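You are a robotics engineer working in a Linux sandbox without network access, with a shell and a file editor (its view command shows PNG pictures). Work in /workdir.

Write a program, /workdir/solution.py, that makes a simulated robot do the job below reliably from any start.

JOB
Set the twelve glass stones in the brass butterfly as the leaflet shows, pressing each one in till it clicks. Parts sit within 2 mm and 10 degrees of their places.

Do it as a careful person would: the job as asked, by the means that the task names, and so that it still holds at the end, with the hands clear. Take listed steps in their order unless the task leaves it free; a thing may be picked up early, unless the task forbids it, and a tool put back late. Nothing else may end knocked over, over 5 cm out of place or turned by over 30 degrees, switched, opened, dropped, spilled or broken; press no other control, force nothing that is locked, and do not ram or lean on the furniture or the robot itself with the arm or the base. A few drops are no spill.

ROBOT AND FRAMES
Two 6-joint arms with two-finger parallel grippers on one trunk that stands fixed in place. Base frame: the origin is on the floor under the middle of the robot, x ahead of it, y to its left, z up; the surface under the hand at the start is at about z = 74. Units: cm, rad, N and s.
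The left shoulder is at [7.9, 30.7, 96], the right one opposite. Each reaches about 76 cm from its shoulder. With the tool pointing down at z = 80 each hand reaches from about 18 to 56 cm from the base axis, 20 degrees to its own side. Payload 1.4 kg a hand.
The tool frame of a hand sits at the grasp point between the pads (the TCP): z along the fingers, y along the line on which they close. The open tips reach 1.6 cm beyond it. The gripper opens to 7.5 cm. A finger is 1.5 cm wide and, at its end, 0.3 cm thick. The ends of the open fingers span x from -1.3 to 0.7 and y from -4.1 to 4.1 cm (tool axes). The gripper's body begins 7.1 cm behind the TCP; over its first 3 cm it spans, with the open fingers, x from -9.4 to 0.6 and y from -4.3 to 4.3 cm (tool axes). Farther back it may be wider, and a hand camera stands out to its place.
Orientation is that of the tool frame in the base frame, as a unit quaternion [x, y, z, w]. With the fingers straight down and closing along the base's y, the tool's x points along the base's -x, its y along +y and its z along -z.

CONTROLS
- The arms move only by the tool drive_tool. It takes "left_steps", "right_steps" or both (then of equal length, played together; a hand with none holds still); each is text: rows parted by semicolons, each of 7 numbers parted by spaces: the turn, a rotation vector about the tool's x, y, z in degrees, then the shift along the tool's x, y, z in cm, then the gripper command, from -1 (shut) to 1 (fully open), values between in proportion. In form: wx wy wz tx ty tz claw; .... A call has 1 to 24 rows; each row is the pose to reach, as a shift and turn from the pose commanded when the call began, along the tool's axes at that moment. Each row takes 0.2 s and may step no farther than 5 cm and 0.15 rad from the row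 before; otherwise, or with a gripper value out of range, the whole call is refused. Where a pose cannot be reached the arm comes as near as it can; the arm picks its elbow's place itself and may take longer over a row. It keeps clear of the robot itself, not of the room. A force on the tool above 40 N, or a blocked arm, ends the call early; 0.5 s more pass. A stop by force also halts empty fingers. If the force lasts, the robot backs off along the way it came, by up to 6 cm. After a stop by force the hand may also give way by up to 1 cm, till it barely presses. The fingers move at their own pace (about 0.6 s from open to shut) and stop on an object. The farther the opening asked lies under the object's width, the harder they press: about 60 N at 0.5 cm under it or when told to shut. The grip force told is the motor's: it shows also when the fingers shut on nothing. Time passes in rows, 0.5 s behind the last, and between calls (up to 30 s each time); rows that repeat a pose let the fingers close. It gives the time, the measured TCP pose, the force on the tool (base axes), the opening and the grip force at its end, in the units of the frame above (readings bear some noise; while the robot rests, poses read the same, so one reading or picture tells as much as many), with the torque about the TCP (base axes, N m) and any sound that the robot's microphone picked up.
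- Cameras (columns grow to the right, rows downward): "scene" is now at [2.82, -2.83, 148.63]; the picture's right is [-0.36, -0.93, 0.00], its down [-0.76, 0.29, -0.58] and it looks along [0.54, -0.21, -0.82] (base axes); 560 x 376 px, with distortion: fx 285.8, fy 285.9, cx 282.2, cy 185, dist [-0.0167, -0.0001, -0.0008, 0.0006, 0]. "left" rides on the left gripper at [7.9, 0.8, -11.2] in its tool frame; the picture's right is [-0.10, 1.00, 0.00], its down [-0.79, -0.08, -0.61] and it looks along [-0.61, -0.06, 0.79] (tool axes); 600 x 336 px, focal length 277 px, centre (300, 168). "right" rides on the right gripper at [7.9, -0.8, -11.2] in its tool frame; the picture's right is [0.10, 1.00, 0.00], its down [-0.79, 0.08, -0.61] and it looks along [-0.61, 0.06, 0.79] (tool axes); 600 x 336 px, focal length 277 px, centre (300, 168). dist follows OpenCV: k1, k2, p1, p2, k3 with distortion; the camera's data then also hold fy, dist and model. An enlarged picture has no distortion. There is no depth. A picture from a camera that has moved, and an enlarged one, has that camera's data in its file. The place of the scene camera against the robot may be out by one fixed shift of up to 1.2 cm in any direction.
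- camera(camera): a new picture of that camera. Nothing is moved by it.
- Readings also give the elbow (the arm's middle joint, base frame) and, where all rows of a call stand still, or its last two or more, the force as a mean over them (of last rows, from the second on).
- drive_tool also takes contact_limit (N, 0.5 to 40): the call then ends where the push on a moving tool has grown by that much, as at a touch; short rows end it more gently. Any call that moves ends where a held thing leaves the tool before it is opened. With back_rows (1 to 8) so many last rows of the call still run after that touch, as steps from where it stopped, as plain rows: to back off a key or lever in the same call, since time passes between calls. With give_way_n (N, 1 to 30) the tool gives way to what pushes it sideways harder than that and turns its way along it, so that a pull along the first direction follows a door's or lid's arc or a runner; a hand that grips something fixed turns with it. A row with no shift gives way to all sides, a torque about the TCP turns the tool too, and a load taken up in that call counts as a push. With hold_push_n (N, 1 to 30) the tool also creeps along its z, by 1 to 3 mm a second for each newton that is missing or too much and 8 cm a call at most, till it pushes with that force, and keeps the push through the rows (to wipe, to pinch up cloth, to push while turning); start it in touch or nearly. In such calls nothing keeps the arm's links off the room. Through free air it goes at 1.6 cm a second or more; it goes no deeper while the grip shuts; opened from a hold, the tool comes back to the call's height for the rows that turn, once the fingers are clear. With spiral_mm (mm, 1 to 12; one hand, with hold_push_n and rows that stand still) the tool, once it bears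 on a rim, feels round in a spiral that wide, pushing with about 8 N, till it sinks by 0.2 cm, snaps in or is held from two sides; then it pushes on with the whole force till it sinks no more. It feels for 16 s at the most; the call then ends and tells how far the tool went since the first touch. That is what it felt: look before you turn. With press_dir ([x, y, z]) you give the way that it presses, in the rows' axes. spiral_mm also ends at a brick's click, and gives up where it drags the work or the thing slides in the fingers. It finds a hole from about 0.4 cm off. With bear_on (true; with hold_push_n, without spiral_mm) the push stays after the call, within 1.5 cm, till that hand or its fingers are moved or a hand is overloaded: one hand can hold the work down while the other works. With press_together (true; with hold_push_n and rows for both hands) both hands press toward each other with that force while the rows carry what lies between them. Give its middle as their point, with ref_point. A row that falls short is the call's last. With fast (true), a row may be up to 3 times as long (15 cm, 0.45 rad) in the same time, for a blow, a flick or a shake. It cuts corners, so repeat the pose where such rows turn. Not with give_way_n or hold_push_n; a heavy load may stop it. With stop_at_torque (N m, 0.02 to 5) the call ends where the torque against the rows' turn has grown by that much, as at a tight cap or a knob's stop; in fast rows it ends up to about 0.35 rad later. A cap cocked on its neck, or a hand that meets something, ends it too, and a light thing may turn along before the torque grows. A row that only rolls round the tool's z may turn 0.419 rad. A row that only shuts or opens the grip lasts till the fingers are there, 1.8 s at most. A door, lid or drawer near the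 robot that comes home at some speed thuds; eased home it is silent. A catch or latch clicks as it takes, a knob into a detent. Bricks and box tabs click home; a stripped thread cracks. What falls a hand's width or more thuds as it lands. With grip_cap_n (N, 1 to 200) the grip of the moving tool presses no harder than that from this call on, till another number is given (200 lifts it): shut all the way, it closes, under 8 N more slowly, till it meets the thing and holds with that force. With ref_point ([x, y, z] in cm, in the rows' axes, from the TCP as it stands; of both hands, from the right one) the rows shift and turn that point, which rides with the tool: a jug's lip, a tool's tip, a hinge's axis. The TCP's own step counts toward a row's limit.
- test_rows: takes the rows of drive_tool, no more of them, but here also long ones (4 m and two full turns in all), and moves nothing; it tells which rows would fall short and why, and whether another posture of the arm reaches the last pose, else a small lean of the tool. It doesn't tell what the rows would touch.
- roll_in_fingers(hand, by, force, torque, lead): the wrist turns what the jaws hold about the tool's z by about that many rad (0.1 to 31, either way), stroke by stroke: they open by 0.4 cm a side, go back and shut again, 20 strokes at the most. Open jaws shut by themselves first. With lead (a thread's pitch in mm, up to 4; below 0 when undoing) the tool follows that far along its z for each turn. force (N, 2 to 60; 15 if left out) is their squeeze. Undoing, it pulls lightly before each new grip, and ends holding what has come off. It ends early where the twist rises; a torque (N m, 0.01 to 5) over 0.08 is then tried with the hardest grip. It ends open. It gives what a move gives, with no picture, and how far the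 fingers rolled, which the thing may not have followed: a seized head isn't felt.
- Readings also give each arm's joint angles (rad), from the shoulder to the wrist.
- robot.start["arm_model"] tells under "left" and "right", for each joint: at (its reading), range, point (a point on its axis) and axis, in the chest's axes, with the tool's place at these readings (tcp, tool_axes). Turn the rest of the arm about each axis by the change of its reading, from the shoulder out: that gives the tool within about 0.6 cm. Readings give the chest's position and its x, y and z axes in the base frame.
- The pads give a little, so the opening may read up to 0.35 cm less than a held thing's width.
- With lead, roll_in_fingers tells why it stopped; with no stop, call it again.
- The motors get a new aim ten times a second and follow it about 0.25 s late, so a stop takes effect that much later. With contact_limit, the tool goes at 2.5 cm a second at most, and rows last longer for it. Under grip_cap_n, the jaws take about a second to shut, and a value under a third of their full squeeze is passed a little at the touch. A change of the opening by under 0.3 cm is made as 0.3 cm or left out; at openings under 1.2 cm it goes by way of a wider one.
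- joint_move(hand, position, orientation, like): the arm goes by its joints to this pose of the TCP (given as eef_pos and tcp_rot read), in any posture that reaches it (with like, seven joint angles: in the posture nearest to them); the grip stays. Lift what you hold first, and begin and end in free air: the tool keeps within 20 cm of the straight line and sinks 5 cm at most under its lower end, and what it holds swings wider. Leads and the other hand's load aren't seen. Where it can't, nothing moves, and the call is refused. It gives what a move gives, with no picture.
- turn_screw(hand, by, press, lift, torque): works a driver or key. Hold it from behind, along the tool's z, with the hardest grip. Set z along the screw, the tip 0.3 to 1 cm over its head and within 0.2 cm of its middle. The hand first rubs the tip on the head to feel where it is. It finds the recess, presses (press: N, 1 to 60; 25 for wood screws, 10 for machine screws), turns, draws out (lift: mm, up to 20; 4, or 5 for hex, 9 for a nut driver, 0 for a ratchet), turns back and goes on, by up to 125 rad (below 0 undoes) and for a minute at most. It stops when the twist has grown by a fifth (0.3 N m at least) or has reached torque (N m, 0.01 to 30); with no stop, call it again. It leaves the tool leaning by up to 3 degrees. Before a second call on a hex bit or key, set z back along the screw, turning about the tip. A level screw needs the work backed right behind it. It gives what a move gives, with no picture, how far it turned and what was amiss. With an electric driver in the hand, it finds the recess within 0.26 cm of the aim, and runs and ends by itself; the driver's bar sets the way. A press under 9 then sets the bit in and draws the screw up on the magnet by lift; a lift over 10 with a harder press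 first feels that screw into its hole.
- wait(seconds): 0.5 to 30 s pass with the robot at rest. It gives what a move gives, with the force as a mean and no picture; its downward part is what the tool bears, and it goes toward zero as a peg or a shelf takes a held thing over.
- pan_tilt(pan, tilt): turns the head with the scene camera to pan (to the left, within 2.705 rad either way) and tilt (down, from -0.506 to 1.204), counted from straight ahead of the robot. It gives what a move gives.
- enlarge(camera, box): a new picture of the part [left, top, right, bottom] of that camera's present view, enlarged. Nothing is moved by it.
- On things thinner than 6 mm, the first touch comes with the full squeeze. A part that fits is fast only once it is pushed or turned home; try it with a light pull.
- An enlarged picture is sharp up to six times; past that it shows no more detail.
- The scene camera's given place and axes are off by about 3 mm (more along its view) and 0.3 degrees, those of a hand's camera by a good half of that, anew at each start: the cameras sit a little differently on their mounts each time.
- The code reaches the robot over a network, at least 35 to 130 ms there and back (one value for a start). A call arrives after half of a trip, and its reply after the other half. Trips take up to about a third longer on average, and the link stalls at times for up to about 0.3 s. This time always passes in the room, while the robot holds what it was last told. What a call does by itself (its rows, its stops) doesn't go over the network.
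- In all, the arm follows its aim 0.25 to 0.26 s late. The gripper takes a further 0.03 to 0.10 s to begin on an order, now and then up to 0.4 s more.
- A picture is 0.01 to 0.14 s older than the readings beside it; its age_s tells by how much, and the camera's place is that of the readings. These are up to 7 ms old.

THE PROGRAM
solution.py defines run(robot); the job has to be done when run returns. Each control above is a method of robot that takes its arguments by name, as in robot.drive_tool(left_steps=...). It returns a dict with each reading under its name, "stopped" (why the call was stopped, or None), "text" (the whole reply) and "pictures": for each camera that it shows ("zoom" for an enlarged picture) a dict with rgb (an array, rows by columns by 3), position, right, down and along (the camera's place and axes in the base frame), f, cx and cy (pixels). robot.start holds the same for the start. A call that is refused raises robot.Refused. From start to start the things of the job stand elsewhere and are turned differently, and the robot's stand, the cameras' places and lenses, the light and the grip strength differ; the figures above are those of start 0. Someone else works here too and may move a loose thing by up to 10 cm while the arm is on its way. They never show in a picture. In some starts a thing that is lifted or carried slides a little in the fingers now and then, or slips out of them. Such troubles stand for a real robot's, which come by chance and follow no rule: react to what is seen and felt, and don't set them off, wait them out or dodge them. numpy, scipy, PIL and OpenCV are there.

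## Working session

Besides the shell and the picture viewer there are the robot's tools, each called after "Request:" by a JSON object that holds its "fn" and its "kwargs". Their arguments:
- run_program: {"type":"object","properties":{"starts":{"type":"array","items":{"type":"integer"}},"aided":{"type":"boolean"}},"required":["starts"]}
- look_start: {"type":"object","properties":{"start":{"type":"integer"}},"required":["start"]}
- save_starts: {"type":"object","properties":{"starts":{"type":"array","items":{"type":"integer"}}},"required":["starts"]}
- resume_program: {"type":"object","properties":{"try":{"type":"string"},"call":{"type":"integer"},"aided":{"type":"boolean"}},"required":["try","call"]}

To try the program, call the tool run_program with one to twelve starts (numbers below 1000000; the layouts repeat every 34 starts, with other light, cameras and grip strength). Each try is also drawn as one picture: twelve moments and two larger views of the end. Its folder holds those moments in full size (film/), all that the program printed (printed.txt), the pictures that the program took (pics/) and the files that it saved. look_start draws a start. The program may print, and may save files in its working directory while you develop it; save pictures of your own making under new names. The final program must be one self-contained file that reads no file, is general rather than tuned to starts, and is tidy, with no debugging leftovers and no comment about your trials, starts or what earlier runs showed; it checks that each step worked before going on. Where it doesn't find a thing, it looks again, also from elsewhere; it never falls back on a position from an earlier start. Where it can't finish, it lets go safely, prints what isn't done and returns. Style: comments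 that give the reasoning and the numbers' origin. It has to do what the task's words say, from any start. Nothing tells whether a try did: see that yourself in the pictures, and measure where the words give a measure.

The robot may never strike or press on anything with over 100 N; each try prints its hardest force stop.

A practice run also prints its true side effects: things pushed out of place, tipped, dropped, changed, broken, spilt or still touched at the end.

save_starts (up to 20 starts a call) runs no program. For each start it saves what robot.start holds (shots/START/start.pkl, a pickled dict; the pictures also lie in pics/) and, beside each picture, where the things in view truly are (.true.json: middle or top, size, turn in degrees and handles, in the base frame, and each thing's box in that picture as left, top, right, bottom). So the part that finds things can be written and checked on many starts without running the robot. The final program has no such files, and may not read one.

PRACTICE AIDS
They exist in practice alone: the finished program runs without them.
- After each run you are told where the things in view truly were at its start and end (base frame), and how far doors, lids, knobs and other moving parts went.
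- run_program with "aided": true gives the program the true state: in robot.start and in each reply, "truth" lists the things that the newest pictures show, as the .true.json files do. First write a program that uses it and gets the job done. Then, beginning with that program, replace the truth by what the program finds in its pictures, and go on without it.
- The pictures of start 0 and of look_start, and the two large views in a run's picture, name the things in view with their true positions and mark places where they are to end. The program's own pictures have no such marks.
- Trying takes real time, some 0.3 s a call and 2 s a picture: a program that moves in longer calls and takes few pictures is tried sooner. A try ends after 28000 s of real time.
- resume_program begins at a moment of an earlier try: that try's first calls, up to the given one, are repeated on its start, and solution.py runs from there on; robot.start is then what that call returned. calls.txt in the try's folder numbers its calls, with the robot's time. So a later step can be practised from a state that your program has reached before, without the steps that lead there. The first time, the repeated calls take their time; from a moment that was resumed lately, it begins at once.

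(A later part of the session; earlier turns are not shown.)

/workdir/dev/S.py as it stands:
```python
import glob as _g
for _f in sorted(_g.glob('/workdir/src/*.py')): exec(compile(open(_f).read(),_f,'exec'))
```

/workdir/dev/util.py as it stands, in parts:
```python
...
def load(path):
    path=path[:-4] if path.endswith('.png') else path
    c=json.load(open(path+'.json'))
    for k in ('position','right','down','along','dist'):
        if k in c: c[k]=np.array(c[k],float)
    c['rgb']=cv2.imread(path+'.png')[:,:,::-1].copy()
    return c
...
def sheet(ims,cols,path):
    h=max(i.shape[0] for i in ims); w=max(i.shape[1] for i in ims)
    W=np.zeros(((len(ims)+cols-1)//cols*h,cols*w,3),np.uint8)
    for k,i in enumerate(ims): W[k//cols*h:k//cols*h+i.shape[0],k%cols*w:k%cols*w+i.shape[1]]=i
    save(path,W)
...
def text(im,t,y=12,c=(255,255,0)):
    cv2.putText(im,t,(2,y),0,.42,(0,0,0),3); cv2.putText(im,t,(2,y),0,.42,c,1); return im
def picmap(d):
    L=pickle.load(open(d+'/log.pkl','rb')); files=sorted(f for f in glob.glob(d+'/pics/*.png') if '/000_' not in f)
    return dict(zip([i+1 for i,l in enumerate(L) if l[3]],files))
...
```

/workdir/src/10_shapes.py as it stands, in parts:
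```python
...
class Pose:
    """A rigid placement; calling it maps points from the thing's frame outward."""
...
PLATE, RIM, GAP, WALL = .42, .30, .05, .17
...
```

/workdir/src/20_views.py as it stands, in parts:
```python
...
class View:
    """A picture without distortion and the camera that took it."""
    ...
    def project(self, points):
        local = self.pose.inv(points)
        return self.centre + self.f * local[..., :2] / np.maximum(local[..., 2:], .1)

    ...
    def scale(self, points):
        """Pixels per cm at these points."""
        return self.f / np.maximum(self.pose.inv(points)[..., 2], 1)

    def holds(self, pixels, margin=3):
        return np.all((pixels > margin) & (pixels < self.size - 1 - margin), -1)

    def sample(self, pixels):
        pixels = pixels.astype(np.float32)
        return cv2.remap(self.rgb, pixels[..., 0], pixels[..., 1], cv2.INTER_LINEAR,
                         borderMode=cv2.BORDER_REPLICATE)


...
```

Request:
{"fn": "run_program", "kwargs": {"starts": [0,3,5,6,8,9,10,13,16,19,26,27], "aided": true}}

```text
start 0: the program ran to its end; ended at 18 s after 38 calls; force stops 0; side effects: none; picture: runs/012_start0/film.png
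truly, at the start (base frame, cm): brass butterfly middle [63.3, -16.1, 74.3], turned -91.0 degrees; oval purple stone middle [62.9, -7.9, 74.9], turned 46.0 degrees; long black stone middle [60.3, -15.9, 75.4], turned 51.0 degrees; large round blue stone middle [41.9, 9.9, 74.7], turned 93.0 degrees; large round blue stone middle [62.9, 3.9, 74.7], turned 162.0 degrees; square pink stone middle [43.9, -29.1, 75.5], turned -11.0 degrees; square pink stone middle [39.7, -28.5, 75.5], turned 105.0 degrees; medium round red stone middle [67.2, -10.6, 75.3], turned 22.0 degrees; medium round red stone middle [53.6, -37.5, 74.7], turned 20.0 degrees; six-sided green stone middle [31.2, -7.4, 74.7], turned -92.0 degrees; six-sided green stone middle [48.8, -23.4, 74.7], turned 99.0 degrees; small round white stone middle [32.6, -14.6, 74.7], turned -93.0 degrees; small round white stone middle [48.9, -19.3, 74.7], turned 40.0 degrees; brass candle holder middle [43.7, 33.4, 75.6], turned -90.0 degrees; brass candle holder middle [43.7, 28.1, 75.6], turned -90.0 degrees; ladybird figure middle [49.7, 33.4, 77.4], turned -90.0 degrees
truly, at the end (base frame, cm): brass butterfly middle [63.3, -16.1, 74.3], turned -91.0 degrees; oval purple stone middle [62.9, -7.9, 74.9], turned 46.0 degrees; long black stone middle [60.3, -15.9, 75.4], turned 51.0 degrees; large round blue stone middle [41.9, 9.9, 74.7], turned 93.0 degrees; large round blue stone middle [62.9, 3.9, 74.7], turned 162.0 degrees; square pink stone middle [43.9, -29.1, 75.5], turned -11.0 degrees; square pink stone middle [39.7, -28.5, 75.5], turned 105.0 degrees; medium round red stone middle [67.2, -10.6, 75.3], turned 22.0 degrees; medium round red stone middle [53.6, -37.5, 74.7], turned 20.0 degrees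; six-sided green stone middle [31.2, -7.4, 74.7], turned -92.0 degrees; six-sided green stone middle [48.8, -23.4, 74.7], turned 99.0 degrees; small round white stone middle [32.6, -14.6, 74.7], turned -93.0 degrees; small round white stone middle [48.9, -19.3, 74.7], turned 40.0 degrees; beige bead board middle [39.7, -13.0, 74.4], turned -90.0 degrees; bracelet box middle [49.7, -44.5, 74.9], turned -4.0 degrees; pink mailer left inner wall middle [44.7, -54.6, 74.1], turned to -0.0 degrees (shut 90.0, open 0.0)
truly, parts that move: pink mailer left front ear turns from 90 (shut) to 0 (open) degrees: -0 at the start, -0 to -0 on the way, -0 at the end; pink mailer front wall turns from 90 (shut) to 0 (open) degrees: 0 at the start, 0 to 0 on the way, 0 at the end; pink mailer left inner wall turns from 90 (shut) to 0 (open) degrees: -0 at the start, -0 to -0 on the way, -0 at the end

start 3: the program ran to its end; ended at 22 s after 40 calls; force stops 0; side effects: none; picture: runs/012_start3/film.png
truly, at the start (base frame, cm): brass butterfly middle [46.0, -6.2, 74.3], turned 178.0 degrees; oval purple stone middle [21.4, 1.5, 75.5], turned 34.0 degrees; long black stone middle [47.6, -12.9, 74.6], turned 2.0 degrees; large round blue stone middle [30.4, 13.7, 74.7], turned -49.0 degrees; large round blue stone middle [23.2, -17.0, 75.5], turned -75.0 degrees; square pink stone middle [50.2, -11.6, 75.3], turned -27.0 degrees; square pink stone middle [38.8, -2.2, 75.0], turned -58.0 degrees; medium round red stone middle [33.7, -19.6, 74.7], turned 81.0 degrees; medium round red stone middle [36.2, -15.3, 75.0], turned 85.0 degrees; six-sided green stone middle [47.3, 6.7, 74.7], turned -64.0 degrees; small round white stone middle [37.8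, 5.7, 74.7], turned -164.0 degrees; small round white stone middle [47.8, -24.5, 74.7], turned 154.0 degrees; daisy figure middle [34.7, 22.5, 77.1], turned -90.0 degrees; cream candle middle [40.7, 22.5, 77.9], turned -90.0 degrees; brass candle holder middle [28.7, 22.5, 75.6], turned -90.0 degrees; fir figure middle [34.7, 27.8, 77.5], turned -90.0 degrees
truly, at the end (base frame, cm): brass butterfly middle [46.0, -6.2, 74.3], turned 178.0 degrees; oval purple stone middle [21.4, 1.5, 75.5], turned 34.0 degrees; long black stone middle [47.6, -12.9, 74.6], turned 2.0 degrees; large round blue stone middle [30.4, 13.7, 74.7], turned -49.0 degrees; large round blue stone middle [23.2, -17.0, 75.5], turned -75.0 degrees; square pink stone middle [50.2, -11.6, 75.3], turned -27.0 degrees; square pink stone middle [38.8, -2.2, 75.0], turned -58.0 degrees; medium round red stone middle [33.7, -19.6, 74.7], turned 81.0 degrees; medium round red stone middle [36.2, -15.3, 75.0], turned 85.0 degrees; six-sided green stone middle [47.3, 6.7, 74.7], turned -64.0 degrees; small round white stone middle [37.8, 5.7, 74.7], turned -164.0 degrees; small round white stone middle [47.8, -24.5, 74.7], turned 154.0 degrees; bracelet box middle [34.7, -39.5, 74.9], turned -4.0 degrees; beige bead board middle [24.3, -11.4, 74.4], turned -92.0 degrees; brass candle holder middle [28.7, 38.4, 75.6], turned -90.0 degrees; daisy centre plate middle [37.7, 56.0, 75.0], turned -90.0 degrees
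truly, parts that move: pink mailer left outer wall turns from 90 (shut) to 0 (open) degrees: -0 at the start, -0 to -0 on the way, -0 at the end; pink mailer left wall top turns from 90 (shut) to 0 (open) degrees: -0 at the start, -0 to -0 on the way, -0 at the end; pink mailer left inner wall turns from 90 (shut) to 0 (open) degrees: -0 at the start, -0 to -0 on the way, -0 at the end; pink mailer front wall turns from 90 (shut) to 0 (open) degrees: 0 at the start, 0 to 0 on the way, 0 at the end; pink mailer left front ear turns from 90 (shut) to 0 (open) degrees: -0 at the start, -0 to -0 on the way, -0 at the end

start 5: the program ran to its end; ended at 18 s after 40 calls; force stops 0; side effects: none; picture: runs/012_start5/film.png
truly, at the start (base frame, cm): brass butterfly middle [55.5, 3.8, 74.3], turned -105.0 degrees; oval purple stone middle [61.6, -7.2, 75.1], turned -135.0 degrees; long black stone middle [57.9, -15.5, 74.7], turned 158.0 degrees; large round blue stone middle [27.3, -24.6, 75.1], turned -169.0 degrees; large round blue stone middle [53.2, -8.7, 74.7], turned -64.0 degrees; square pink stone middle [25.6, -16.4, 74.7], turned -101.0 degrees; square pink stone middle [31.5, 23.9, 74.7], turned 22.0 degrees; medium round red stone middle [27.7, -11.5, 75.0], turned 133.0 degrees; medium round red stone middle [45.7, -3.7, 74.9], turned -167.0 degrees; six-sided green stone middle [40.0, 14.5, 74.7], turned 55.0 degrees; six-sided green stone middle [27.7, -3.7, 75.1], turned 145.0 degrees; small round white stone middle [46.1, -15.0, 74.7], turned 22.0 degrees; small round white stone middle [53.9, -15.0, 74.7], turned -88.0 degrees; brass candle holder middle [38.7, 22.5, 75.6], turned -90.0 degrees; daisy figure middle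 [44.7, 22.5, 77.1], turned -90.0 degrees; brass candle holder middle [38.7, 27.8, 75.6], turned -90.0 degrees
truly, at the end (base frame, cm): brass butterfly middle [55.5, 3.8, 74.3], turned -105.0 degrees; oval purple stone middle [61.6, -7.2, 75.1], turned -135.0 degrees; long black stone middle [57.9, -15.5, 74.7], turned 158.0 degrees; large round blue stone middle [27.3, -24.6, 75.1], turned -169.0 degrees; large round blue stone middle [53.2, -8.7, 74.7], turned -64.0 degrees; square pink stone middle [25.6, -16.4, 74.7], turned -101.0 degrees; square pink stone middle [31.5, 23.9, 74.7], turned 22.0 degrees; medium round red stone middle [27.7, -11.5, 75.0], turned 133.0 degrees; medium round red stone middle [45.7, -3.7, 74.9], turned -167.0 degrees; six-sided green stone middle [40.0, 14.5, 74.7], turned 55.0 degrees; six-sided green stone middle [27.7, -3.7, 75.1], turned 145.0 degrees; small round white stone middle [46.1, -15.0, 74.7], turned 22.0 degrees; small round white stone middle [53.9, -15.0, 74.7], turned -88.0 degrees; bracelet box middle [44.7, -39.5, 74.9], turned -4.0 degrees; beige bead board middle [34.6, -9.4, 74.4], turned -91.0 degrees; pink mailer left inner wall middle [39.7, -49.6, 74.1], turned to -0.0 degrees (shut 90.0, open 0.0)
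truly, parts that move: pink mailer left outer wall turns from 90 (shut) to 0 (open) degrees: -0 at the start, -0 to -0 on the way, -0 at the end; pink mailer left inner wall turns from 90 (shut) to 0 (open) degrees: -0 at the start, -0 to -0 on the way, -0 at the end; pink mailer left front ear turns from 90 (shut) to 0 (open) degrees: -0 at the start, -0 to -0 on the way, -0 at the end; pink mailer front wall turns from 90 (shut) to 0 (open) degrees: 0 at the start, 0 to 0 on the way, 0 at the end

start 6: the program ran to its end; ended at 21 s after 39 calls; force stops 0; side effects: none; picture: runs/012_start6/film.png
truly, at the start (base frame, cm): brass butterfly middle [63.4, -20.3, 74.3], turned 90.0 degrees; oval purple stone middle [34.5, -41.9, 74.7], turned -145.0 degrees; long black stone middle [66.0, -13.2, 75.0], turned 1.0 degrees; large round blue stone middle [40.5, -22.8, 75.5], turned 169.0 degrees; large round blue stone middle [32.2, -21.6, 74.7], turned -10.0 degrees; square pink stone middle [49.4, 1.7, 75.1], turned 25.0 degrees; square pink stone middle [50.9, -19.6, 74.7], turned 155.0 degrees; medium round red stone middle [30.8, -7.3, 74.7], turned -2.0 degrees; medium round red stone middle [40.1, -36.2, 74.7], turned -163.0 degrees; six-sided green stone middle [44.2, -31.6, 75.5], turned -173.0 degrees; six-sided green stone middle [63.9, -19.5, 75.3], turned 41.0 degrees; small round white stone middle [60.3, -15.2, 75.0], turned -52.0 degrees; small round white stone middle [55.9, -22.4, 74.7], turned -117.0 degrees; beige bead board middle [42.1, -14.0, 74.4], turned -90.0 degrees; brass candle holder middle [43.7, 12.5, 75.6], turned -90.0 degrees; daisy figure middle [49.7, 12.5, 77.1], turned -90.0 degrees
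truly, at the end (base frame, cm): brass butterfly middle [63.4, -20.3, 74.3], turned 90.0 degrees; oval purple stone middle [34.5, -41.9, 74.7], turned -145.0 degrees; long black stone middle [66.0, -13.2, 75.0], turned 1.0 degrees; large round blue stone middle [40.5, -22.8, 75.5], turned 169.0 degrees; large round blue stone middle [32.2, -21.6, 74.7], turned -10.0 degrees; square pink stone middle [49.4, 1.7, 75.1], turned 25.0 degrees; square pink stone middle [50.9, -19.6, 74.7], turned 155.0 degrees; medium round red stone middle [30.8, -7.3, 74.7], turned -2.0 degrees; medium round red stone middle [40.1, -36.2, 74.7], turned -163.0 degrees; six-sided green stone middle [44.2, -31.6, 75.5], turned -173.0 degrees; six-sided green stone middle [63.9, -19.5, 75.3], turned 41.0 degrees; small round white stone middle [60.3, -15.2, 75.0], turned -52.0 degrees; small round white stone middle [55.9, -22.4, 74.7], turned -117.0 degrees; beige bead board middle [42.1, -14.0, 74.4], turned -90.0 degrees; bracelet box middle [49.7, -49.5, 74.9], turned -4.0 degrees; pink mailer left inner wall middle [44.7, -59.6, 74.1], turned to -0.0 degrees (shut 90.0, open 0.0)
truly, parts that move: pink mailer left front ear turns from 90 (shut) to 0 (open) degrees: -0 at the start, -0 to -0 on the way, -0 at the end; pink mailer left inner wall turns from 90 (shut) to 0 (open) degrees: -0 at the start, -0 to -0 on the way, -0 at the end; pink mailer left wall top turns from 90 (shut) to 0 (open) degrees: -0 at the start, -0 to -0 on the way, -0 at the end

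start 8: the program ran to its end; ended at 17 s after 34 calls; force stops 0; side effects: none; picture: runs/012_start8/film.png
truly, at the start (base frame, cm): brass butterfly middle [55.1, -25.2, 74.3], turned 87.0 degrees; oval purple stone middle [48.9, -5.1, 74.7], turned -28.0 degrees; long black stone middle [26.0, -29.7, 74.6], turned 44.0 degrees; large round blue stone middle [53.2, 2.9, 74.7], turned 107.0 degrees; large round blue stone middle [56.5, -5.3, 74.7], turned -105.0 degrees; square pink stone middle [33.4, -19.9, 75.5], turned -34.0 degrees; square pink stone middle [43.5, -5.7, 74.7], turned -41.0 degrees; medium round red stone middle [39.9, -7.7, 75.0], turned -170.0 degrees; medium round red stone middle [47.5, 6.0, 74.7], turned -127.0 degrees; six-sided green stone middle [32.9, -46.1, 74.7], turned -176.0 degrees; six-sided green stone middle [49.0, -28.3, 75.0], turned -175.0 degrees; small round white stone middle [32.8, 7.5, 74.7], turned -55.0 degrees; small round white stone middle [28.8, 8.3, 74.7], turned 24.0 degrees; brass candle holder middle [38.7, 33.4, 75.6], turned -90.0 degrees; ladybird figure middle [44.7, 33.4, 77.4], turned -90.0 degrees; brass candle holder middle [38.7, 28.1, 75.6], turned -90.0 degrees
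truly, at the end (base frame, cm): brass butterfly middle [55.1, -25.2, 74.3], turned 87.0 degrees; oval purple stone middle [48.9, -5.1, 74.7], turned -28.0 degrees; long black stone middle [26.0, -29.7, 74.6], turned 44.0 degrees; large round blue stone middle [53.2, 2.9, 74.7], turned 107.0 degrees; large round blue stone middle [56.5, -5.3, 74.7], turned -105.0 degrees; square pink stone middle [33.4, -19.9, 75.5], turned -34.0 degrees; square pink stone middle [43.5, -5.7, 74.7], turned -41.0 degrees; medium round red stone middle [39.9, -7.7, 75.0], turned -170.0 degrees; medium round red stone middle [47.5, 6.0, 74.7], turned -127.0 degrees; six-sided green stone middle [32.9, -46.1, 74.7], turned -176.0 degrees; six-sided green stone middle [49.0, -28.3, 75.0], turned -175.0 degrees; small round white stone middle [32.8, 7.5, 74.7], turned -55.0 degrees; small round white stone middle [28.8, 8.3, 74.7], turned 24.0 degrees; beige bead board middle [33.4, -14.7, 74.4], turned -88.0 degrees; bracelet box middle [44.7, -44.5, 74.9], turned -4.0 degrees; pink mailer left inner wall middle [39.7, -54.6, 74.1], turned to -0.0 degrees (shut 90.0, open 0.0)
truly, parts that move: pink mailer left front ear turns from 90 (shut) to 0 (open) degrees: -0 at the start, -0 to -0 on the way, -0 at the end; pink mailer front wall turns from 90 (shut) to 0 (open) degrees: 0 at the start, 0 to 0 on the way, 0 at the end; pink mailer left inner wall turns from 90 (shut) to 0 (open) degrees: -0 at the start, -0 to -0 on the way, -0 at the end

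start 9: the program ran to its end; ended at 16 s after 38 calls; force stops 0; side effects: none; picture: runs/012_start9/film.png
truly, at the start (base frame, cm): brass butterfly middle [45.1, -26.8, 74.3], turned 95.0 degrees; oval purple stone middle [48.7, -9.0, 74.7], turned -1.0 degrees; long black stone middle [47.1, -16.9, 74.9], turned 20.0 degrees; large round blue stone middle [46.3, -0.7, 74.7], turned 66.0 degrees; large round blue stone middle [41.3, -23.2, 75.4], turned -45.0 degrees; square pink stone middle [35.1, -5.2, 74.7], turned -27.0 degrees; square pink stone middle [32.0, -28.7, 74.7], turned -41.0 degrees; medium round red stone middle [33.5, -22.6, 74.7], turned -49.0 degrees; medium round red stone middle [29.9, -39.0, 74.7], turned 97.0 degrees; six-sided green stone middle [34.9, 10.6, 74.7], turned 107.0 degrees; six-sided green stone middle [43.4, -9.2, 74.7], turned 19.0 degrees; small round white stone middle [26.1, 0.8, 75.5], turned -57.0 degrees; small round white stone middle [40.5, -3.6, 74.7], turned -92.0 degrees; ladybird figure middle [34.7, 33.4, 77.4], turned -90.0 degrees; brass candle holder middle [28.7, 33.4, 75.6], turned -90.0 degrees; cream candle middle [40.7, 33.4, 77.9], turned -90.0 degrees
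truly, at the end (base frame, cm): brass butterfly middle [45.1, -26.8, 74.3], turned 95.0 degrees; oval purple stone middle [48.7, -9.0, 74.7], turned -1.0 degrees; long black stone middle [47.1, -16.9, 74.9], turned 20.0 degrees; large round blue stone middle [46.3, -0.7, 74.7], turned 66.0 degrees; large round blue stone middle [41.3, -23.2, 75.4], turned -45.0 degrees; square pink stone middle [35.1, -5.2, 74.7], turned -27.0 degrees; square pink stone middle [32.0, -28.7, 74.7], turned -41.0 degrees; medium round red stone middle [33.5, -22.6, 74.7], turned -49.0 degrees; medium round red stone middle [29.9, -39.0, 74.7], turned 97.0 degrees; six-sided green stone middle [34.9, 10.6, 74.7], turned 107.0 degrees; six-sided green stone middle [43.4, -9.2, 74.7], turned 19.0 degrees; small round white stone middle [40.5, -3.6, 74.7], turned -92.0 degrees; bracelet box middle [34.7, -44.5, 74.9], turned -4.0 degrees; beige bead board middle [22.7, -9.7, 74.4], turned -90.0 degrees; daisy centre plate middle [37.7, 51.0, 75.0], turned -90.0 degrees; brass candle holder middle [28.7, 33.4, 75.6], turned -90.0 degrees
truly, parts that move: pink mailer left wall top turns from 90 (shut) to 0 (open) degrees: -0 at the start, -0 to -0 on the way, -0 at the end; pink mailer left inner wall turns from 90 (shut) to 0 (open) degrees: -0 at the start, -0 to -0 on the way, -0 at the end; pink mailer left outer wall turns from 90 (shut) to 0 (open) degrees: -0 at the start, -0 to -0 on the way, -0 at the end; pink mailer left front ear turns from 90 (shut) to 0 (open) degrees: -0 at the start, -0 to -0 on the way, -0 at the end

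start 10: the program ran to its end; ended at 19 s after 39 calls; force stops 0; side effects: none; picture: runs/012_start10/film.png
truly, at the start (base frame, cm): brass butterfly middle [60.4, 0.0, 74.3], turned -98.0 degrees; oval purple stone middle [36.5, 27.1, 74.7], turned -130.0 degrees; long black stone middle [60.9, 3.0, 75.0], turned -107.0 degrees; large round blue stone middle [32.1, -3.3, 74.7], turned 149.0 degrees; large round blue stone middle [39.8, -24.1, 74.7], turned -12.0 degrees; square pink stone middle [49.8, -10.9, 74.7], turned 63.0 degrees; square pink stone middle [44.1, 20.4, 75.5], turned -92.0 degrees; medium round red stone middle [60.7, 9.2, 75.1], turned -67.0 degrees; medium round red stone middle [33.8, -11.0, 75.0], turned 31.0 degrees; six-sided green stone middle [51.7, 5.5, 74.9], turned 151.0 degrees; six-sided green stone middle [51.6, -17.8, 74.7], turned 17.0 degrees; small round white stone middle [45.8, -13.3, 75.5], turned 39.0 degrees; small round white stone middle [60.4, -3.5, 75.0], turned -134.0 degrees; beige bead board middle [39.8, 3.0, 74.4], turned -87.0 degrees; brass candle holder middle [43.7, 32.5, 75.6], turned -90.0 degrees; daisy figure middle [49.7, 32.5, 77.1], turned -90.0 degrees
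truly, at the end (base frame, cm): brass butterfly middle [60.4, 0.0, 74.3], turned -98.0 degrees; oval purple stone middle [36.5, 27.1, 74.7], turned -130.0 degrees; long black stone middle [60.9, 3.0, 75.0], turned -107.0 degrees; large round blue stone middle [32.1, -3.3, 74.7], turned 149.0 degrees; large round blue stone middle [39.8, -24.1, 74.7], turned -12.0 degrees; square pink stone middle [49.8, -10.9, 74.7], turned 63.0 degrees; square pink stone middle [44.1, 20.4, 75.5], turned -92.0 degrees; medium round red stone middle [60.7, 9.2, 75.1], turned -67.0 degrees; medium round red stone middle [33.8, -11.0, 75.0], turned 31.0 degrees; six-sided green stone middle [51.7, 5.5, 74.9], turned 151.0 degrees; six-sided green stone middle [51.6, -17.8, 74.7], turned 17.0 degrees; small round white stone middle [45.8, -13.3, 75.5], turned 39.0 degrees; small round white stone middle [60.4, -3.5, 75.0], turned -134.0 degrees; bracelet box middle [49.7, -29.5, 74.9], turned -4.0 degrees; pink mailer left inner wall middle [44.7, -39.6, 74.1], turned to -0.0 degrees (shut 90.0, open 0.0); pink mailer left wall top middle [44.7, -43.0, 74.1], turned to -0.0 degrees (shut 90.0, open 0.0)
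truly, parts that move: pink mailer left front ear turns from 90 (shut) to 0 (open) degrees: -0 at the start, -0 to -0 on the way, -0 at the end; pink mailer front wall turns from 90 (shut) to 0 (open) degrees: 0 at the start, 0 to 0 on the way, 0 at the end; pink mailer right front ear turns from 90 (shut) to 0 (open) degrees: -0 at the start, -0 to -0 on the way, -0 at the end; pink mailer left inner wall turns from 90 (shut) to 0 (open) degrees: -0 at the start, -0 to -0 on the way, -0 at the end; pink mailer left wall top turns from 90 (shut) to 0 (open) degrees: -0 at the start, -0 to -0 on the way, -0 at the end

start 13: the program ran to its end; ended at 21 s after 39 calls; force stops 0; side effects: none; picture: runs/012_start13/film.png
truly, at the start (base frame, cm): brass butterfly middle [53.6, -8.0, 74.3], turned -90.0 degrees; oval purple stone middle [44.6, -33.0, 74.7], turned -132.0 degrees; long black stone middle [43.5, -9.4, 74.7], turned -91.0 degrees; large round blue stone middle [55.9, 13.9, 74.7], turned -32.0 degrees; large round blue stone middle [29.2, -2.2, 75.5], turned 97.0 degrees; square pink stone middle [49.2, -8.6, 75.4], turned 177.0 degrees; square pink stone middle [27.7, -30.2, 74.7], turned -11.0 degrees; medium round red stone middle [53.3, -23.8, 74.7], turned 60.0 degrees; medium round red stone middle [57.5, -9.0, 75.3], turned -177.0 degrees; six-sided green stone middle [43.6, -3.1, 74.9], turned -111.0 degrees; six-sided green stone middle [58.0, -1.9, 75.4], turned -126.0 degrees; small round white stone middle [46.2, 6.5, 74.7], turned -150.0 degrees; small round white stone middle [44.6, -15.1, 75.0], turned -166.0 degrees; beige bead board middle [34.7, -8.0, 74.4], turned -90.0 degrees; brass candle holder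 middle [38.7, 22.5, 75.6], turned -90.0 degrees; daisy figure middle [44.7, 22.5, 77.1], turned -90.0 degrees
truly, at the end (base frame, cm): brass butterfly middle [53.6, -8.0, 74.3], turned -90.0 degrees; oval purple stone middle [44.6, -33.0, 74.7], turned -132.0 degrees; long black stone middle [43.5, -9.4, 74.7], turned -91.0 degrees; large round blue stone middle [55.9, 13.9, 74.7], turned -32.0 degrees; large round blue stone middle [29.2, -2.2, 75.5], turned 97.0 degrees; square pink stone middle [49.2, -8.6, 75.4], turned 177.0 degrees; square pink stone middle [27.7, -30.2, 74.7], turned -11.0 degrees; medium round red stone middle [53.3, -23.8, 74.7], turned 60.0 degrees; medium round red stone middle [57.5, -9.0, 75.3], turned -177.0 degrees; six-sided green stone middle [43.6, -3.1, 74.9], turned -111.0 degrees; six-sided green stone middle [58.0, -1.9, 75.4], turned -126.0 degrees; small round white stone middle [46.2, 6.5, 74.7], turned -150.0 degrees; small round white stone middle [44.6, -15.1, 75.0], turned -166.0 degrees; bracelet box middle [44.7, -39.5, 74.9], turned -4.0 degrees; beige bead board middle [34.7, -8.0, 74.4], turned -90.0 degrees; pink mailer left inner wall middle [39.7, -49.6, 74.1], turned to -0.0 degrees (shut 90.0, open 0.0)
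truly, parts that move: pink mailer left wall top turns from 90 (shut) to 0 (open) degrees: -0 at the start, -0 to -0 on the way, -0 at the end; pink mailer left outer wall turns from 90 (shut) to 0 (open) degrees: -0 at the start, -0 to -0 on the way, -0 at the end; pink mailer left inner wall turns from 90 (shut) to 0 (open) degrees: -0 at the start, -0 to -0 on the way, -0 at the end; pink mailer left front ear turns from 90 (shut) to 0 (open) degrees: -0 at the start, -0 to -0 on the way, -0 at the end; pink mailer front wall turns from 90 (shut) to 0 (open) degrees: 0 at the start, 0 to 0 on the way, 0 at the end

start 16: the program ran to its end; ended at 20 s after 40 calls; force stops 0; side effects: none; picture: runs/012_start16/film.png
truly, at the start (base frame, cm): brass butterfly middle [61.1, -14.6, 74.3], turned -105.0 degrees; oval purple stone middle [50.0, -36.9, 74.7], turned -78.0 degrees; long black stone middle [60.1, -31.1, 74.7], turned -120.0 degrees; large round blue stone middle [33.3, 12.5, 74.7], turned -145.0 degrees; large round blue stone middle [46.6, -7.7, 75.5], turned 108.0 degrees; square pink stone middle [50.9, -20.2, 75.0], turned 173.0 degrees; square pink stone middle [51.5, 2.8, 74.7], turned 51.0 degrees; medium round red stone middle [38.9, -20.1, 75.5], turned -159.0 degrees; medium round red stone middle [52.9, -31.4, 74.7], turned -69.0 degrees; six-sided green stone middle [46.9, 10.9, 74.7], turned 80.0 degrees; six-sided green stone middle [40.8, -13.2, 75.5], turned -165.0 degrees; small round white stone middle [59.5, 2.4, 74.7], turned -78.0 degrees; small round white stone middle [30.8, -23.1, 74.7], turned 116.0 degrees; brass candle holder middle [43.7, 17.5, 75.6], turned -90.0 degrees; daisy figure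 middle [49.7, 17.5, 77.1], turned -90.0 degrees; brass candle holder middle [43.7, 22.8, 75.6], turned -90.0 degrees
truly, at the end (base frame, cm): brass butterfly middle [61.1, -14.6, 74.3], turned -105.0 degrees; oval purple stone middle [50.0, -36.9, 74.7], turned -78.0 degrees; long black stone middle [60.1, -31.1, 74.7], turned -120.0 degrees; large round blue stone middle [33.3, 12.5, 74.7], turned -145.0 degrees; large round blue stone middle [46.6, -7.7, 75.5], turned 108.0 degrees; square pink stone middle [50.9, -20.2, 75.0], turned 173.0 degrees; square pink stone middle [51.5, 2.8, 74.7], turned 51.0 degrees; medium round red stone middle [38.9, -20.1, 75.5], turned -159.0 degrees; medium round red stone middle [52.9, -31.4, 74.7], turned -69.0 degrees; six-sided green stone middle [46.9, 10.9, 74.7], turned 80.0 degrees; six-sided green stone middle [40.8, -13.2, 75.5], turned -165.0 degrees; small round white stone middle [59.5, 2.4, 74.7], turned -78.0 degrees; small round white stone middle [30.8, -23.1, 74.7], turned 116.0 degrees; beige bead board middle [41.0, -12.5, 74.4], turned -89.0 degrees; bracelet box middle [49.7, -44.5, 74.9], turned -4.0 degrees; pink mailer left inner wall middle [44.7, -54.6, 74.1], turned to -0.0 degrees (shut 90.0, open 0.0)
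truly, parts that move: pink mailer left inner wall turns from 90 (shut) to 0 (open) degrees: -0 at the start, -0 to -0 on the way, -0 at the end; pink mailer left wall top turns from 90 (shut) to 0 (open) degrees: -0 at the start, -0 to -0 on the way, -0 at the end; pink mailer left outer wall turns from 90 (shut) to 0 (open) degrees: -0 at the start, -0 to -0 on the way, -0 at the end; pink mailer left front ear turns from 90 (shut) to 0 (open) degrees: -0 at the start, -0 to -0 on the way, -0 at the end; pink mailer front wall turns from 90 (shut) to 0 (open) degrees: 0 at the start, 0 to 0 on the way, 0 at the end

start 19: the program ran to its end; ended at 20 s after 40 calls; force stops 0; side effects: none; picture: runs/012_start19/film.png
truly, at the start (base frame, cm): brass butterfly middle [55.3, -4.3, 74.3], turned 7.0 degrees; oval purple stone middle [45.2, -3.9, 75.4], turned -91.0 degrees; long black stone middle [53.4, -22.1, 74.7], turned 104.0 degrees; large round blue stone middle [32.9, 10.3, 74.7], turned -172.0 degrees; large round blue stone middle [32.0, 1.4, 75.5], turned -6.0 degrees; square pink stone middle [25.9, -8.4, 74.7], turned 110.0 degrees; square pink stone middle [36.6, -26.9, 75.5], turned -67.0 degrees; medium round red stone middle [43.5, 8.6, 74.7], turned 30.0 degrees; medium round red stone middle [42.1, -22.2, 74.7], turned -60.0 degrees; six-sided green stone middle [59.3, -15.5, 74.7], turned -116.0 degrees; six-sided green stone middle [50.9, -28.8, 74.7], turned 109.0 degrees; small round white stone middle [36.5, -44.3, 74.7], turned -63.0 degrees; small round white stone middle [51.4, -8.4, 75.0], turned 130.0 degrees; brass candle holder middle [38.7, 17.5, 75.6], turned -90.0 degrees; daisy figure middle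 [44.7, 17.5, 77.1], turned -90.0 degrees; beige bead board middle [34.7, -13.0, 74.4], turned -90.0 degrees
truly, at the end (base frame, cm): brass butterfly middle [55.3, -4.3, 74.3], turned 7.0 degrees; oval purple stone middle [45.2, -3.9, 75.4], turned -91.0 degrees; long black stone middle [53.4, -22.1, 74.7], turned 104.0 degrees; large round blue stone middle [32.9, 10.3, 74.7], turned -172.0 degrees; large round blue stone middle [32.0, 1.4, 75.5], turned -6.0 degrees; square pink stone middle [25.9, -8.4, 74.7], turned 110.0 degrees; square pink stone middle [36.6, -26.9, 75.5], turned -67.0 degrees; medium round red stone middle [43.5, 8.6, 74.7], turned 30.0 degrees; medium round red stone middle [42.1, -22.2, 74.7], turned -60.0 degrees; six-sided green stone middle [59.3, -15.5, 74.7], turned -116.0 degrees; six-sided green stone middle [50.9, -28.8, 74.7], turned 109.0 degrees; small round white stone middle [36.5, -44.3, 74.7], turned -63.0 degrees; small round white stone middle [51.4, -8.4, 75.0], turned 130.0 degrees; beige bead board middle [34.7, -13.0, 74.4], turned -90.0 degrees; bracelet box middle [44.7, -44.5, 74.9], turned -4.0 degrees; pink mailer left inner wall middle [39.7, -54.6, 74.1], turned to -0.0 degrees (shut 90.0, open 0.0)
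truly, parts that move: pink mailer left inner wall turns from 90 (shut) to 0 (open) degrees: -0 at the start, -0 to -0 on the way, -0 at the end; pink mailer left wall top turns from 90 (shut) to 0 (open) degrees: -0 at the start, -0 to -0 on the way, -0 at the end; pink mailer left outer wall turns from 90 (shut) to 0 (open) degrees: -0 at the start, -0 to -0 on the way, -0 at the end; pink mailer left front ear turns from 90 (shut) to 0 (open) degrees: -0 at the start, -0 to -0 on the way, -0 at the end

start 26: the program ran to its end; ended at 20 s after 41 calls; force stops 0; side effects: none; picture: runs/012_start26/film.png
truly, at the start (base frame, cm): brass butterfly middle [64.0, 2.2, 74.3], turned 91.0 degrees; oval purple stone middle [33.8, 4.2, 75.5], turned -113.0 degrees; long black stone middle [32.9, 27.6, 74.7], turned -14.0 degrees; large round blue stone middle [56.3, -16.5, 74.7], turned 131.0 degrees; square pink stone middle [49.7, 12.1, 74.7], turned 51.0 degrees; square pink stone middle [52.2, -9.7, 74.7], turned -167.0 degrees; medium round red stone middle [50.8, 3.6, 74.7], turned -111.0 degrees; medium round red stone middle [45.6, -6.0, 75.1], turned -122.0 degrees; six-sided green stone middle [42.2, -25.5, 74.7], turned 81.0 degrees; six-sided green stone middle [49.9, -20.0, 74.7], turned 21.0 degrees; small round white stone middle [68.2, 18.2, 74.7], turned 32.0 degrees; small round white stone middle [61.5, -2.8, 75.2], turned 67.0 degrees; beige bead board middle [39.0, 2.4, 74.4], turned -93.0 degrees; pink mailer left front ear middle [36.5, -47.8, 74.1], turned to -0.0 degrees (shut 90.0, open 0.0); pink mailer front wall middle [36.4, -58.0, 74.1], turned to 0.0 degrees (shut 90.0, open 0.0); pink mailer left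 outer wall middle [44.7, -46.5, 74.1], turned to -0.0 degrees (shut 90.0, open 0.0)
truly, at the end (base frame, cm): brass butterfly middle [64.0, 2.2, 74.3], turned 91.0 degrees; oval purple stone middle [33.8, 4.2, 75.5], turned -113.0 degrees; long black stone middle [32.9, 27.6, 74.7], turned -14.0 degrees; large round blue stone middle [50.6, 24.7, 74.7], turned 45.0 degrees; large round blue stone middle [56.3, -16.5, 74.7], turned 131.0 degrees; square pink stone middle [49.7, 12.1, 74.7], turned 51.0 degrees; square pink stone middle [52.2, -9.7, 74.7], turned -167.0 degrees; medium round red stone middle [50.8, 3.6, 74.7], turned -111.0 degrees; medium round red stone middle [45.6, -6.0, 75.1], turned -122.0 degrees; six-sided green stone middle [42.2, -25.5, 74.7], turned 81.0 degrees; six-sided green stone middle [49.9, -20.0, 74.7], turned 21.0 degrees; small round white stone middle [68.2, 18.2, 74.7], turned 32.0 degrees; small round white stone middle [61.5, -2.8, 75.2], turned 67.0 degrees; bracelet box middle [49.7, -29.5, 74.9], turned -4.0 degrees; pink mailer left inner wall middle [44.7, -39.6, 74.1], turned to -0.0 degrees (shut 90.0, open 0.0); pink mailer left wall top middle [44.7, -43.0, 74.1], turned to -0.0 degrees (shut 90.0, open 0.0)
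truly, parts that move: pink mailer left front ear turns from 90 (shut) to 0 (open) degrees: -0 at the start, -0 to -0 on the way, -0 at the end; pink mailer front wall turns from 90 (shut) to 0 (open) degrees: 0 at the start, 0 to 0 on the way, 0 at the end; pink mailer left outer wall turns from 90 (shut) to 0 (open) degrees: -0 at the start, -0 to -0 on the way, -0 at the end; pink mailer right front ear turns from 90 (shut) to 0 (open) degrees: -0 at the start, -0 to -0 on the way, -0 at the end; pink mailer left inner wall turns from 90 (shut) to 0 (open) degrees: -0 at the start, -0 to -0 on the way, -0 at the end; pink mailer left wall top turns from 90 (shut) to 0 (open) degrees: -0 at the start, -0 to -0 on the way, -0 at the end

start 27: the program ran to its end; ended at 20 s after 39 calls; force stops 0; side effects: none; picture: runs/012_start27/film.png
truly, at the start (base frame, cm): brass butterfly middle [58.1, 4.8, 74.3], turned -84.0 degrees; oval purple stone middle [36.3, 4.3, 75.5], turned 155.0 degrees; long black stone middle [47.9, -1.5, 74.7], turned 164.0 degrees; large round blue stone middle [31.9, -8.7, 74.7], turned -131.0 degrees; large round blue stone middle [46.1, 25.3, 74.7], turned -22.0 degrees; square pink stone middle [53.8, -12.4, 74.7], turned -159.0 degrees; square pink stone middle [36.0, 24.8, 74.7], turned 107.0 degrees; medium round red stone middle [59.5, 19.7, 74.7], turned 76.0 degrees; medium round red stone middle [31.0, 10.0, 74.7], turned -165.0 degrees; six-sided green stone middle [47.2, 2.0, 74.7], turned -32.0 degrees; six-sided green stone middle [60.7, -16.2, 74.7], turned -98.0 degrees; small round white stone middle [63.7, -6.1, 75.0], turned -66.0 degrees; small round white stone middle [37.1, -11.5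, 75.5], turned 7.0 degrees; bracelet box middle [49.7, -29.5, 74.9], turned -4.0 degrees; beige bead board middle [39.7, 2.0, 74.4], turned -90.0 degrees; brass candle holder middle [43.7, 32.5, 75.6], turned -90.0 degrees
truly, at the end (base frame, cm): brass butterfly middle [58.1, 4.8, 74.3], turned -84.0 degrees; oval purple stone middle [36.3, 4.3, 75.5], turned 155.0 degrees; long black stone middle [47.9, -1.5, 74.7], turned 164.0 degrees; large round blue stone middle [31.9, -8.7, 74.7], turned -131.0 degrees; large round blue stone middle [46.1, 25.3, 74.7], turned -22.0 degrees; square pink stone middle [53.8, -12.4, 74.7], turned -159.0 degrees; square pink stone middle [36.0, 24.8, 74.7], turned 107.0 degrees; medium round red stone middle [59.5, 19.7, 74.7], turned 76.0 degrees; medium round red stone middle [31.0, 10.0, 74.7], turned -165.0 degrees; six-sided green stone middle [47.2, 2.0, 74.7], turned -32.0 degrees; six-sided green stone middle [60.7, -16.2, 74.7], turned -98.0 degrees; small round white stone middle [37.1, -11.5, 75.5], turned 7.0 degrees; bracelet box middle [49.7, -29.5, 74.9], turned -4.0 degrees; pink mailer left inner wall middle [44.7, -39.6, 74.1], turned to -0.0 degrees (shut 90.0, open 0.0); pink mailer left wall top middle [44.7, -43.0, 74.1], turned to -0.0 degrees (shut 90.0, open 0.0); pink mailer left outer wall middle [44.7, -46.5, 74.1], turned to -0.0 degrees (shut 90.0, open 0.0)
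truly, parts that move: pink mailer left front ear turns from 90 (shut) to 0 (open) degrees: -0 at the start, -0 to -0 on the way, -0 at the end; pink mailer front wall turns from 90 (shut) to 0 (open) degrees: 0 at the start, 0 to 0 on the way, 0 at the end; pink mailer right front ear turns from 90 (shut) to 0 (open) degrees: -0 at the start, -0 to -0 on the way, -0 at the end; pink mailer left inner wall turns from 90 (shut) to 0 (open) degrees: -0 at the start, -0 to -0 on the way, -0 at the end; pink mailer left wall top turns from 90 (shut) to 0 (open) degrees: -0 at the start, -0 to -0 on the way, -0 at the end; pink mailer left outer wall turns from 90 (shut) to 0 (open) degrees: -0 at the start, -0 to -0 on the way, -0 at the end
```

```bash
cd /workdir && cat > dev/t18.py <<'EOF'
import sys; sys.path.insert(0,'dev')
from util import *
from S import *
def scene(s):
    d=f'runs/012_start{s}'; whole,tiles,T,R,p=pickle.load(open(d+'/data.pkl','rb')); pm=picmap(d)
    ts=p-Z*(PLATE-.35)-np.array([t for t in T if 'butterfly' in t['name']][0]['centre'])
    return View(load(pm[whole])),[View(load(pm[n])) for n in tiles],T,Pose(R,p),ts
if __name__=='__main__':
  ims=[]
  for s in sys.argv[1:]:
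    W,V,T,F,ts=scene(s); k=7; grid=np.stack(np.meshgrid(np.arange(80,10,-1/k),np.arange(42,-58,-1/k),[F.p[2]],indexing='ij'),-1)[:,:,0]
    im=W.sample(W.project(grid))
    for v in V: u=v.project(grid); m=v.holds(u); im[m]=v.sample(u)[m]
    im=im.astype(np.uint8)
    for t in T:
        if 'stone' in t['name']: c=np.array(t['centre'])+ts; cv2.circle(im,(int((42-c[1])*k),int((80-c[0])*k)),20,(255,255,0),1)
    ims.append(text(im,s)); print(V[0].size,[round(v.scale(F.p)) for v in V[::4]],ts)
  sheet(ims,2,'v/a.png')
EOF
python3 dev/t18.py 3 26 27 5 6 9
```

```text
[560 375] [14, 15, 16] [ 0.291 -0.902 -0.845]
[560 375] [13, 14, 15] [ 0.018  0.449 -0.962]
[560 375] [14, 15, 16] [-0.095  0.297 -0.711]
[560 375] [14, 15, 15] [ 0.925 -0.092 -0.234]
[560 375] [13, 14, 15] [ 0.307  0.901 -0.517]
[560 375] [14, 15, 15] [ 0.361 -0.758 -0.745]
```

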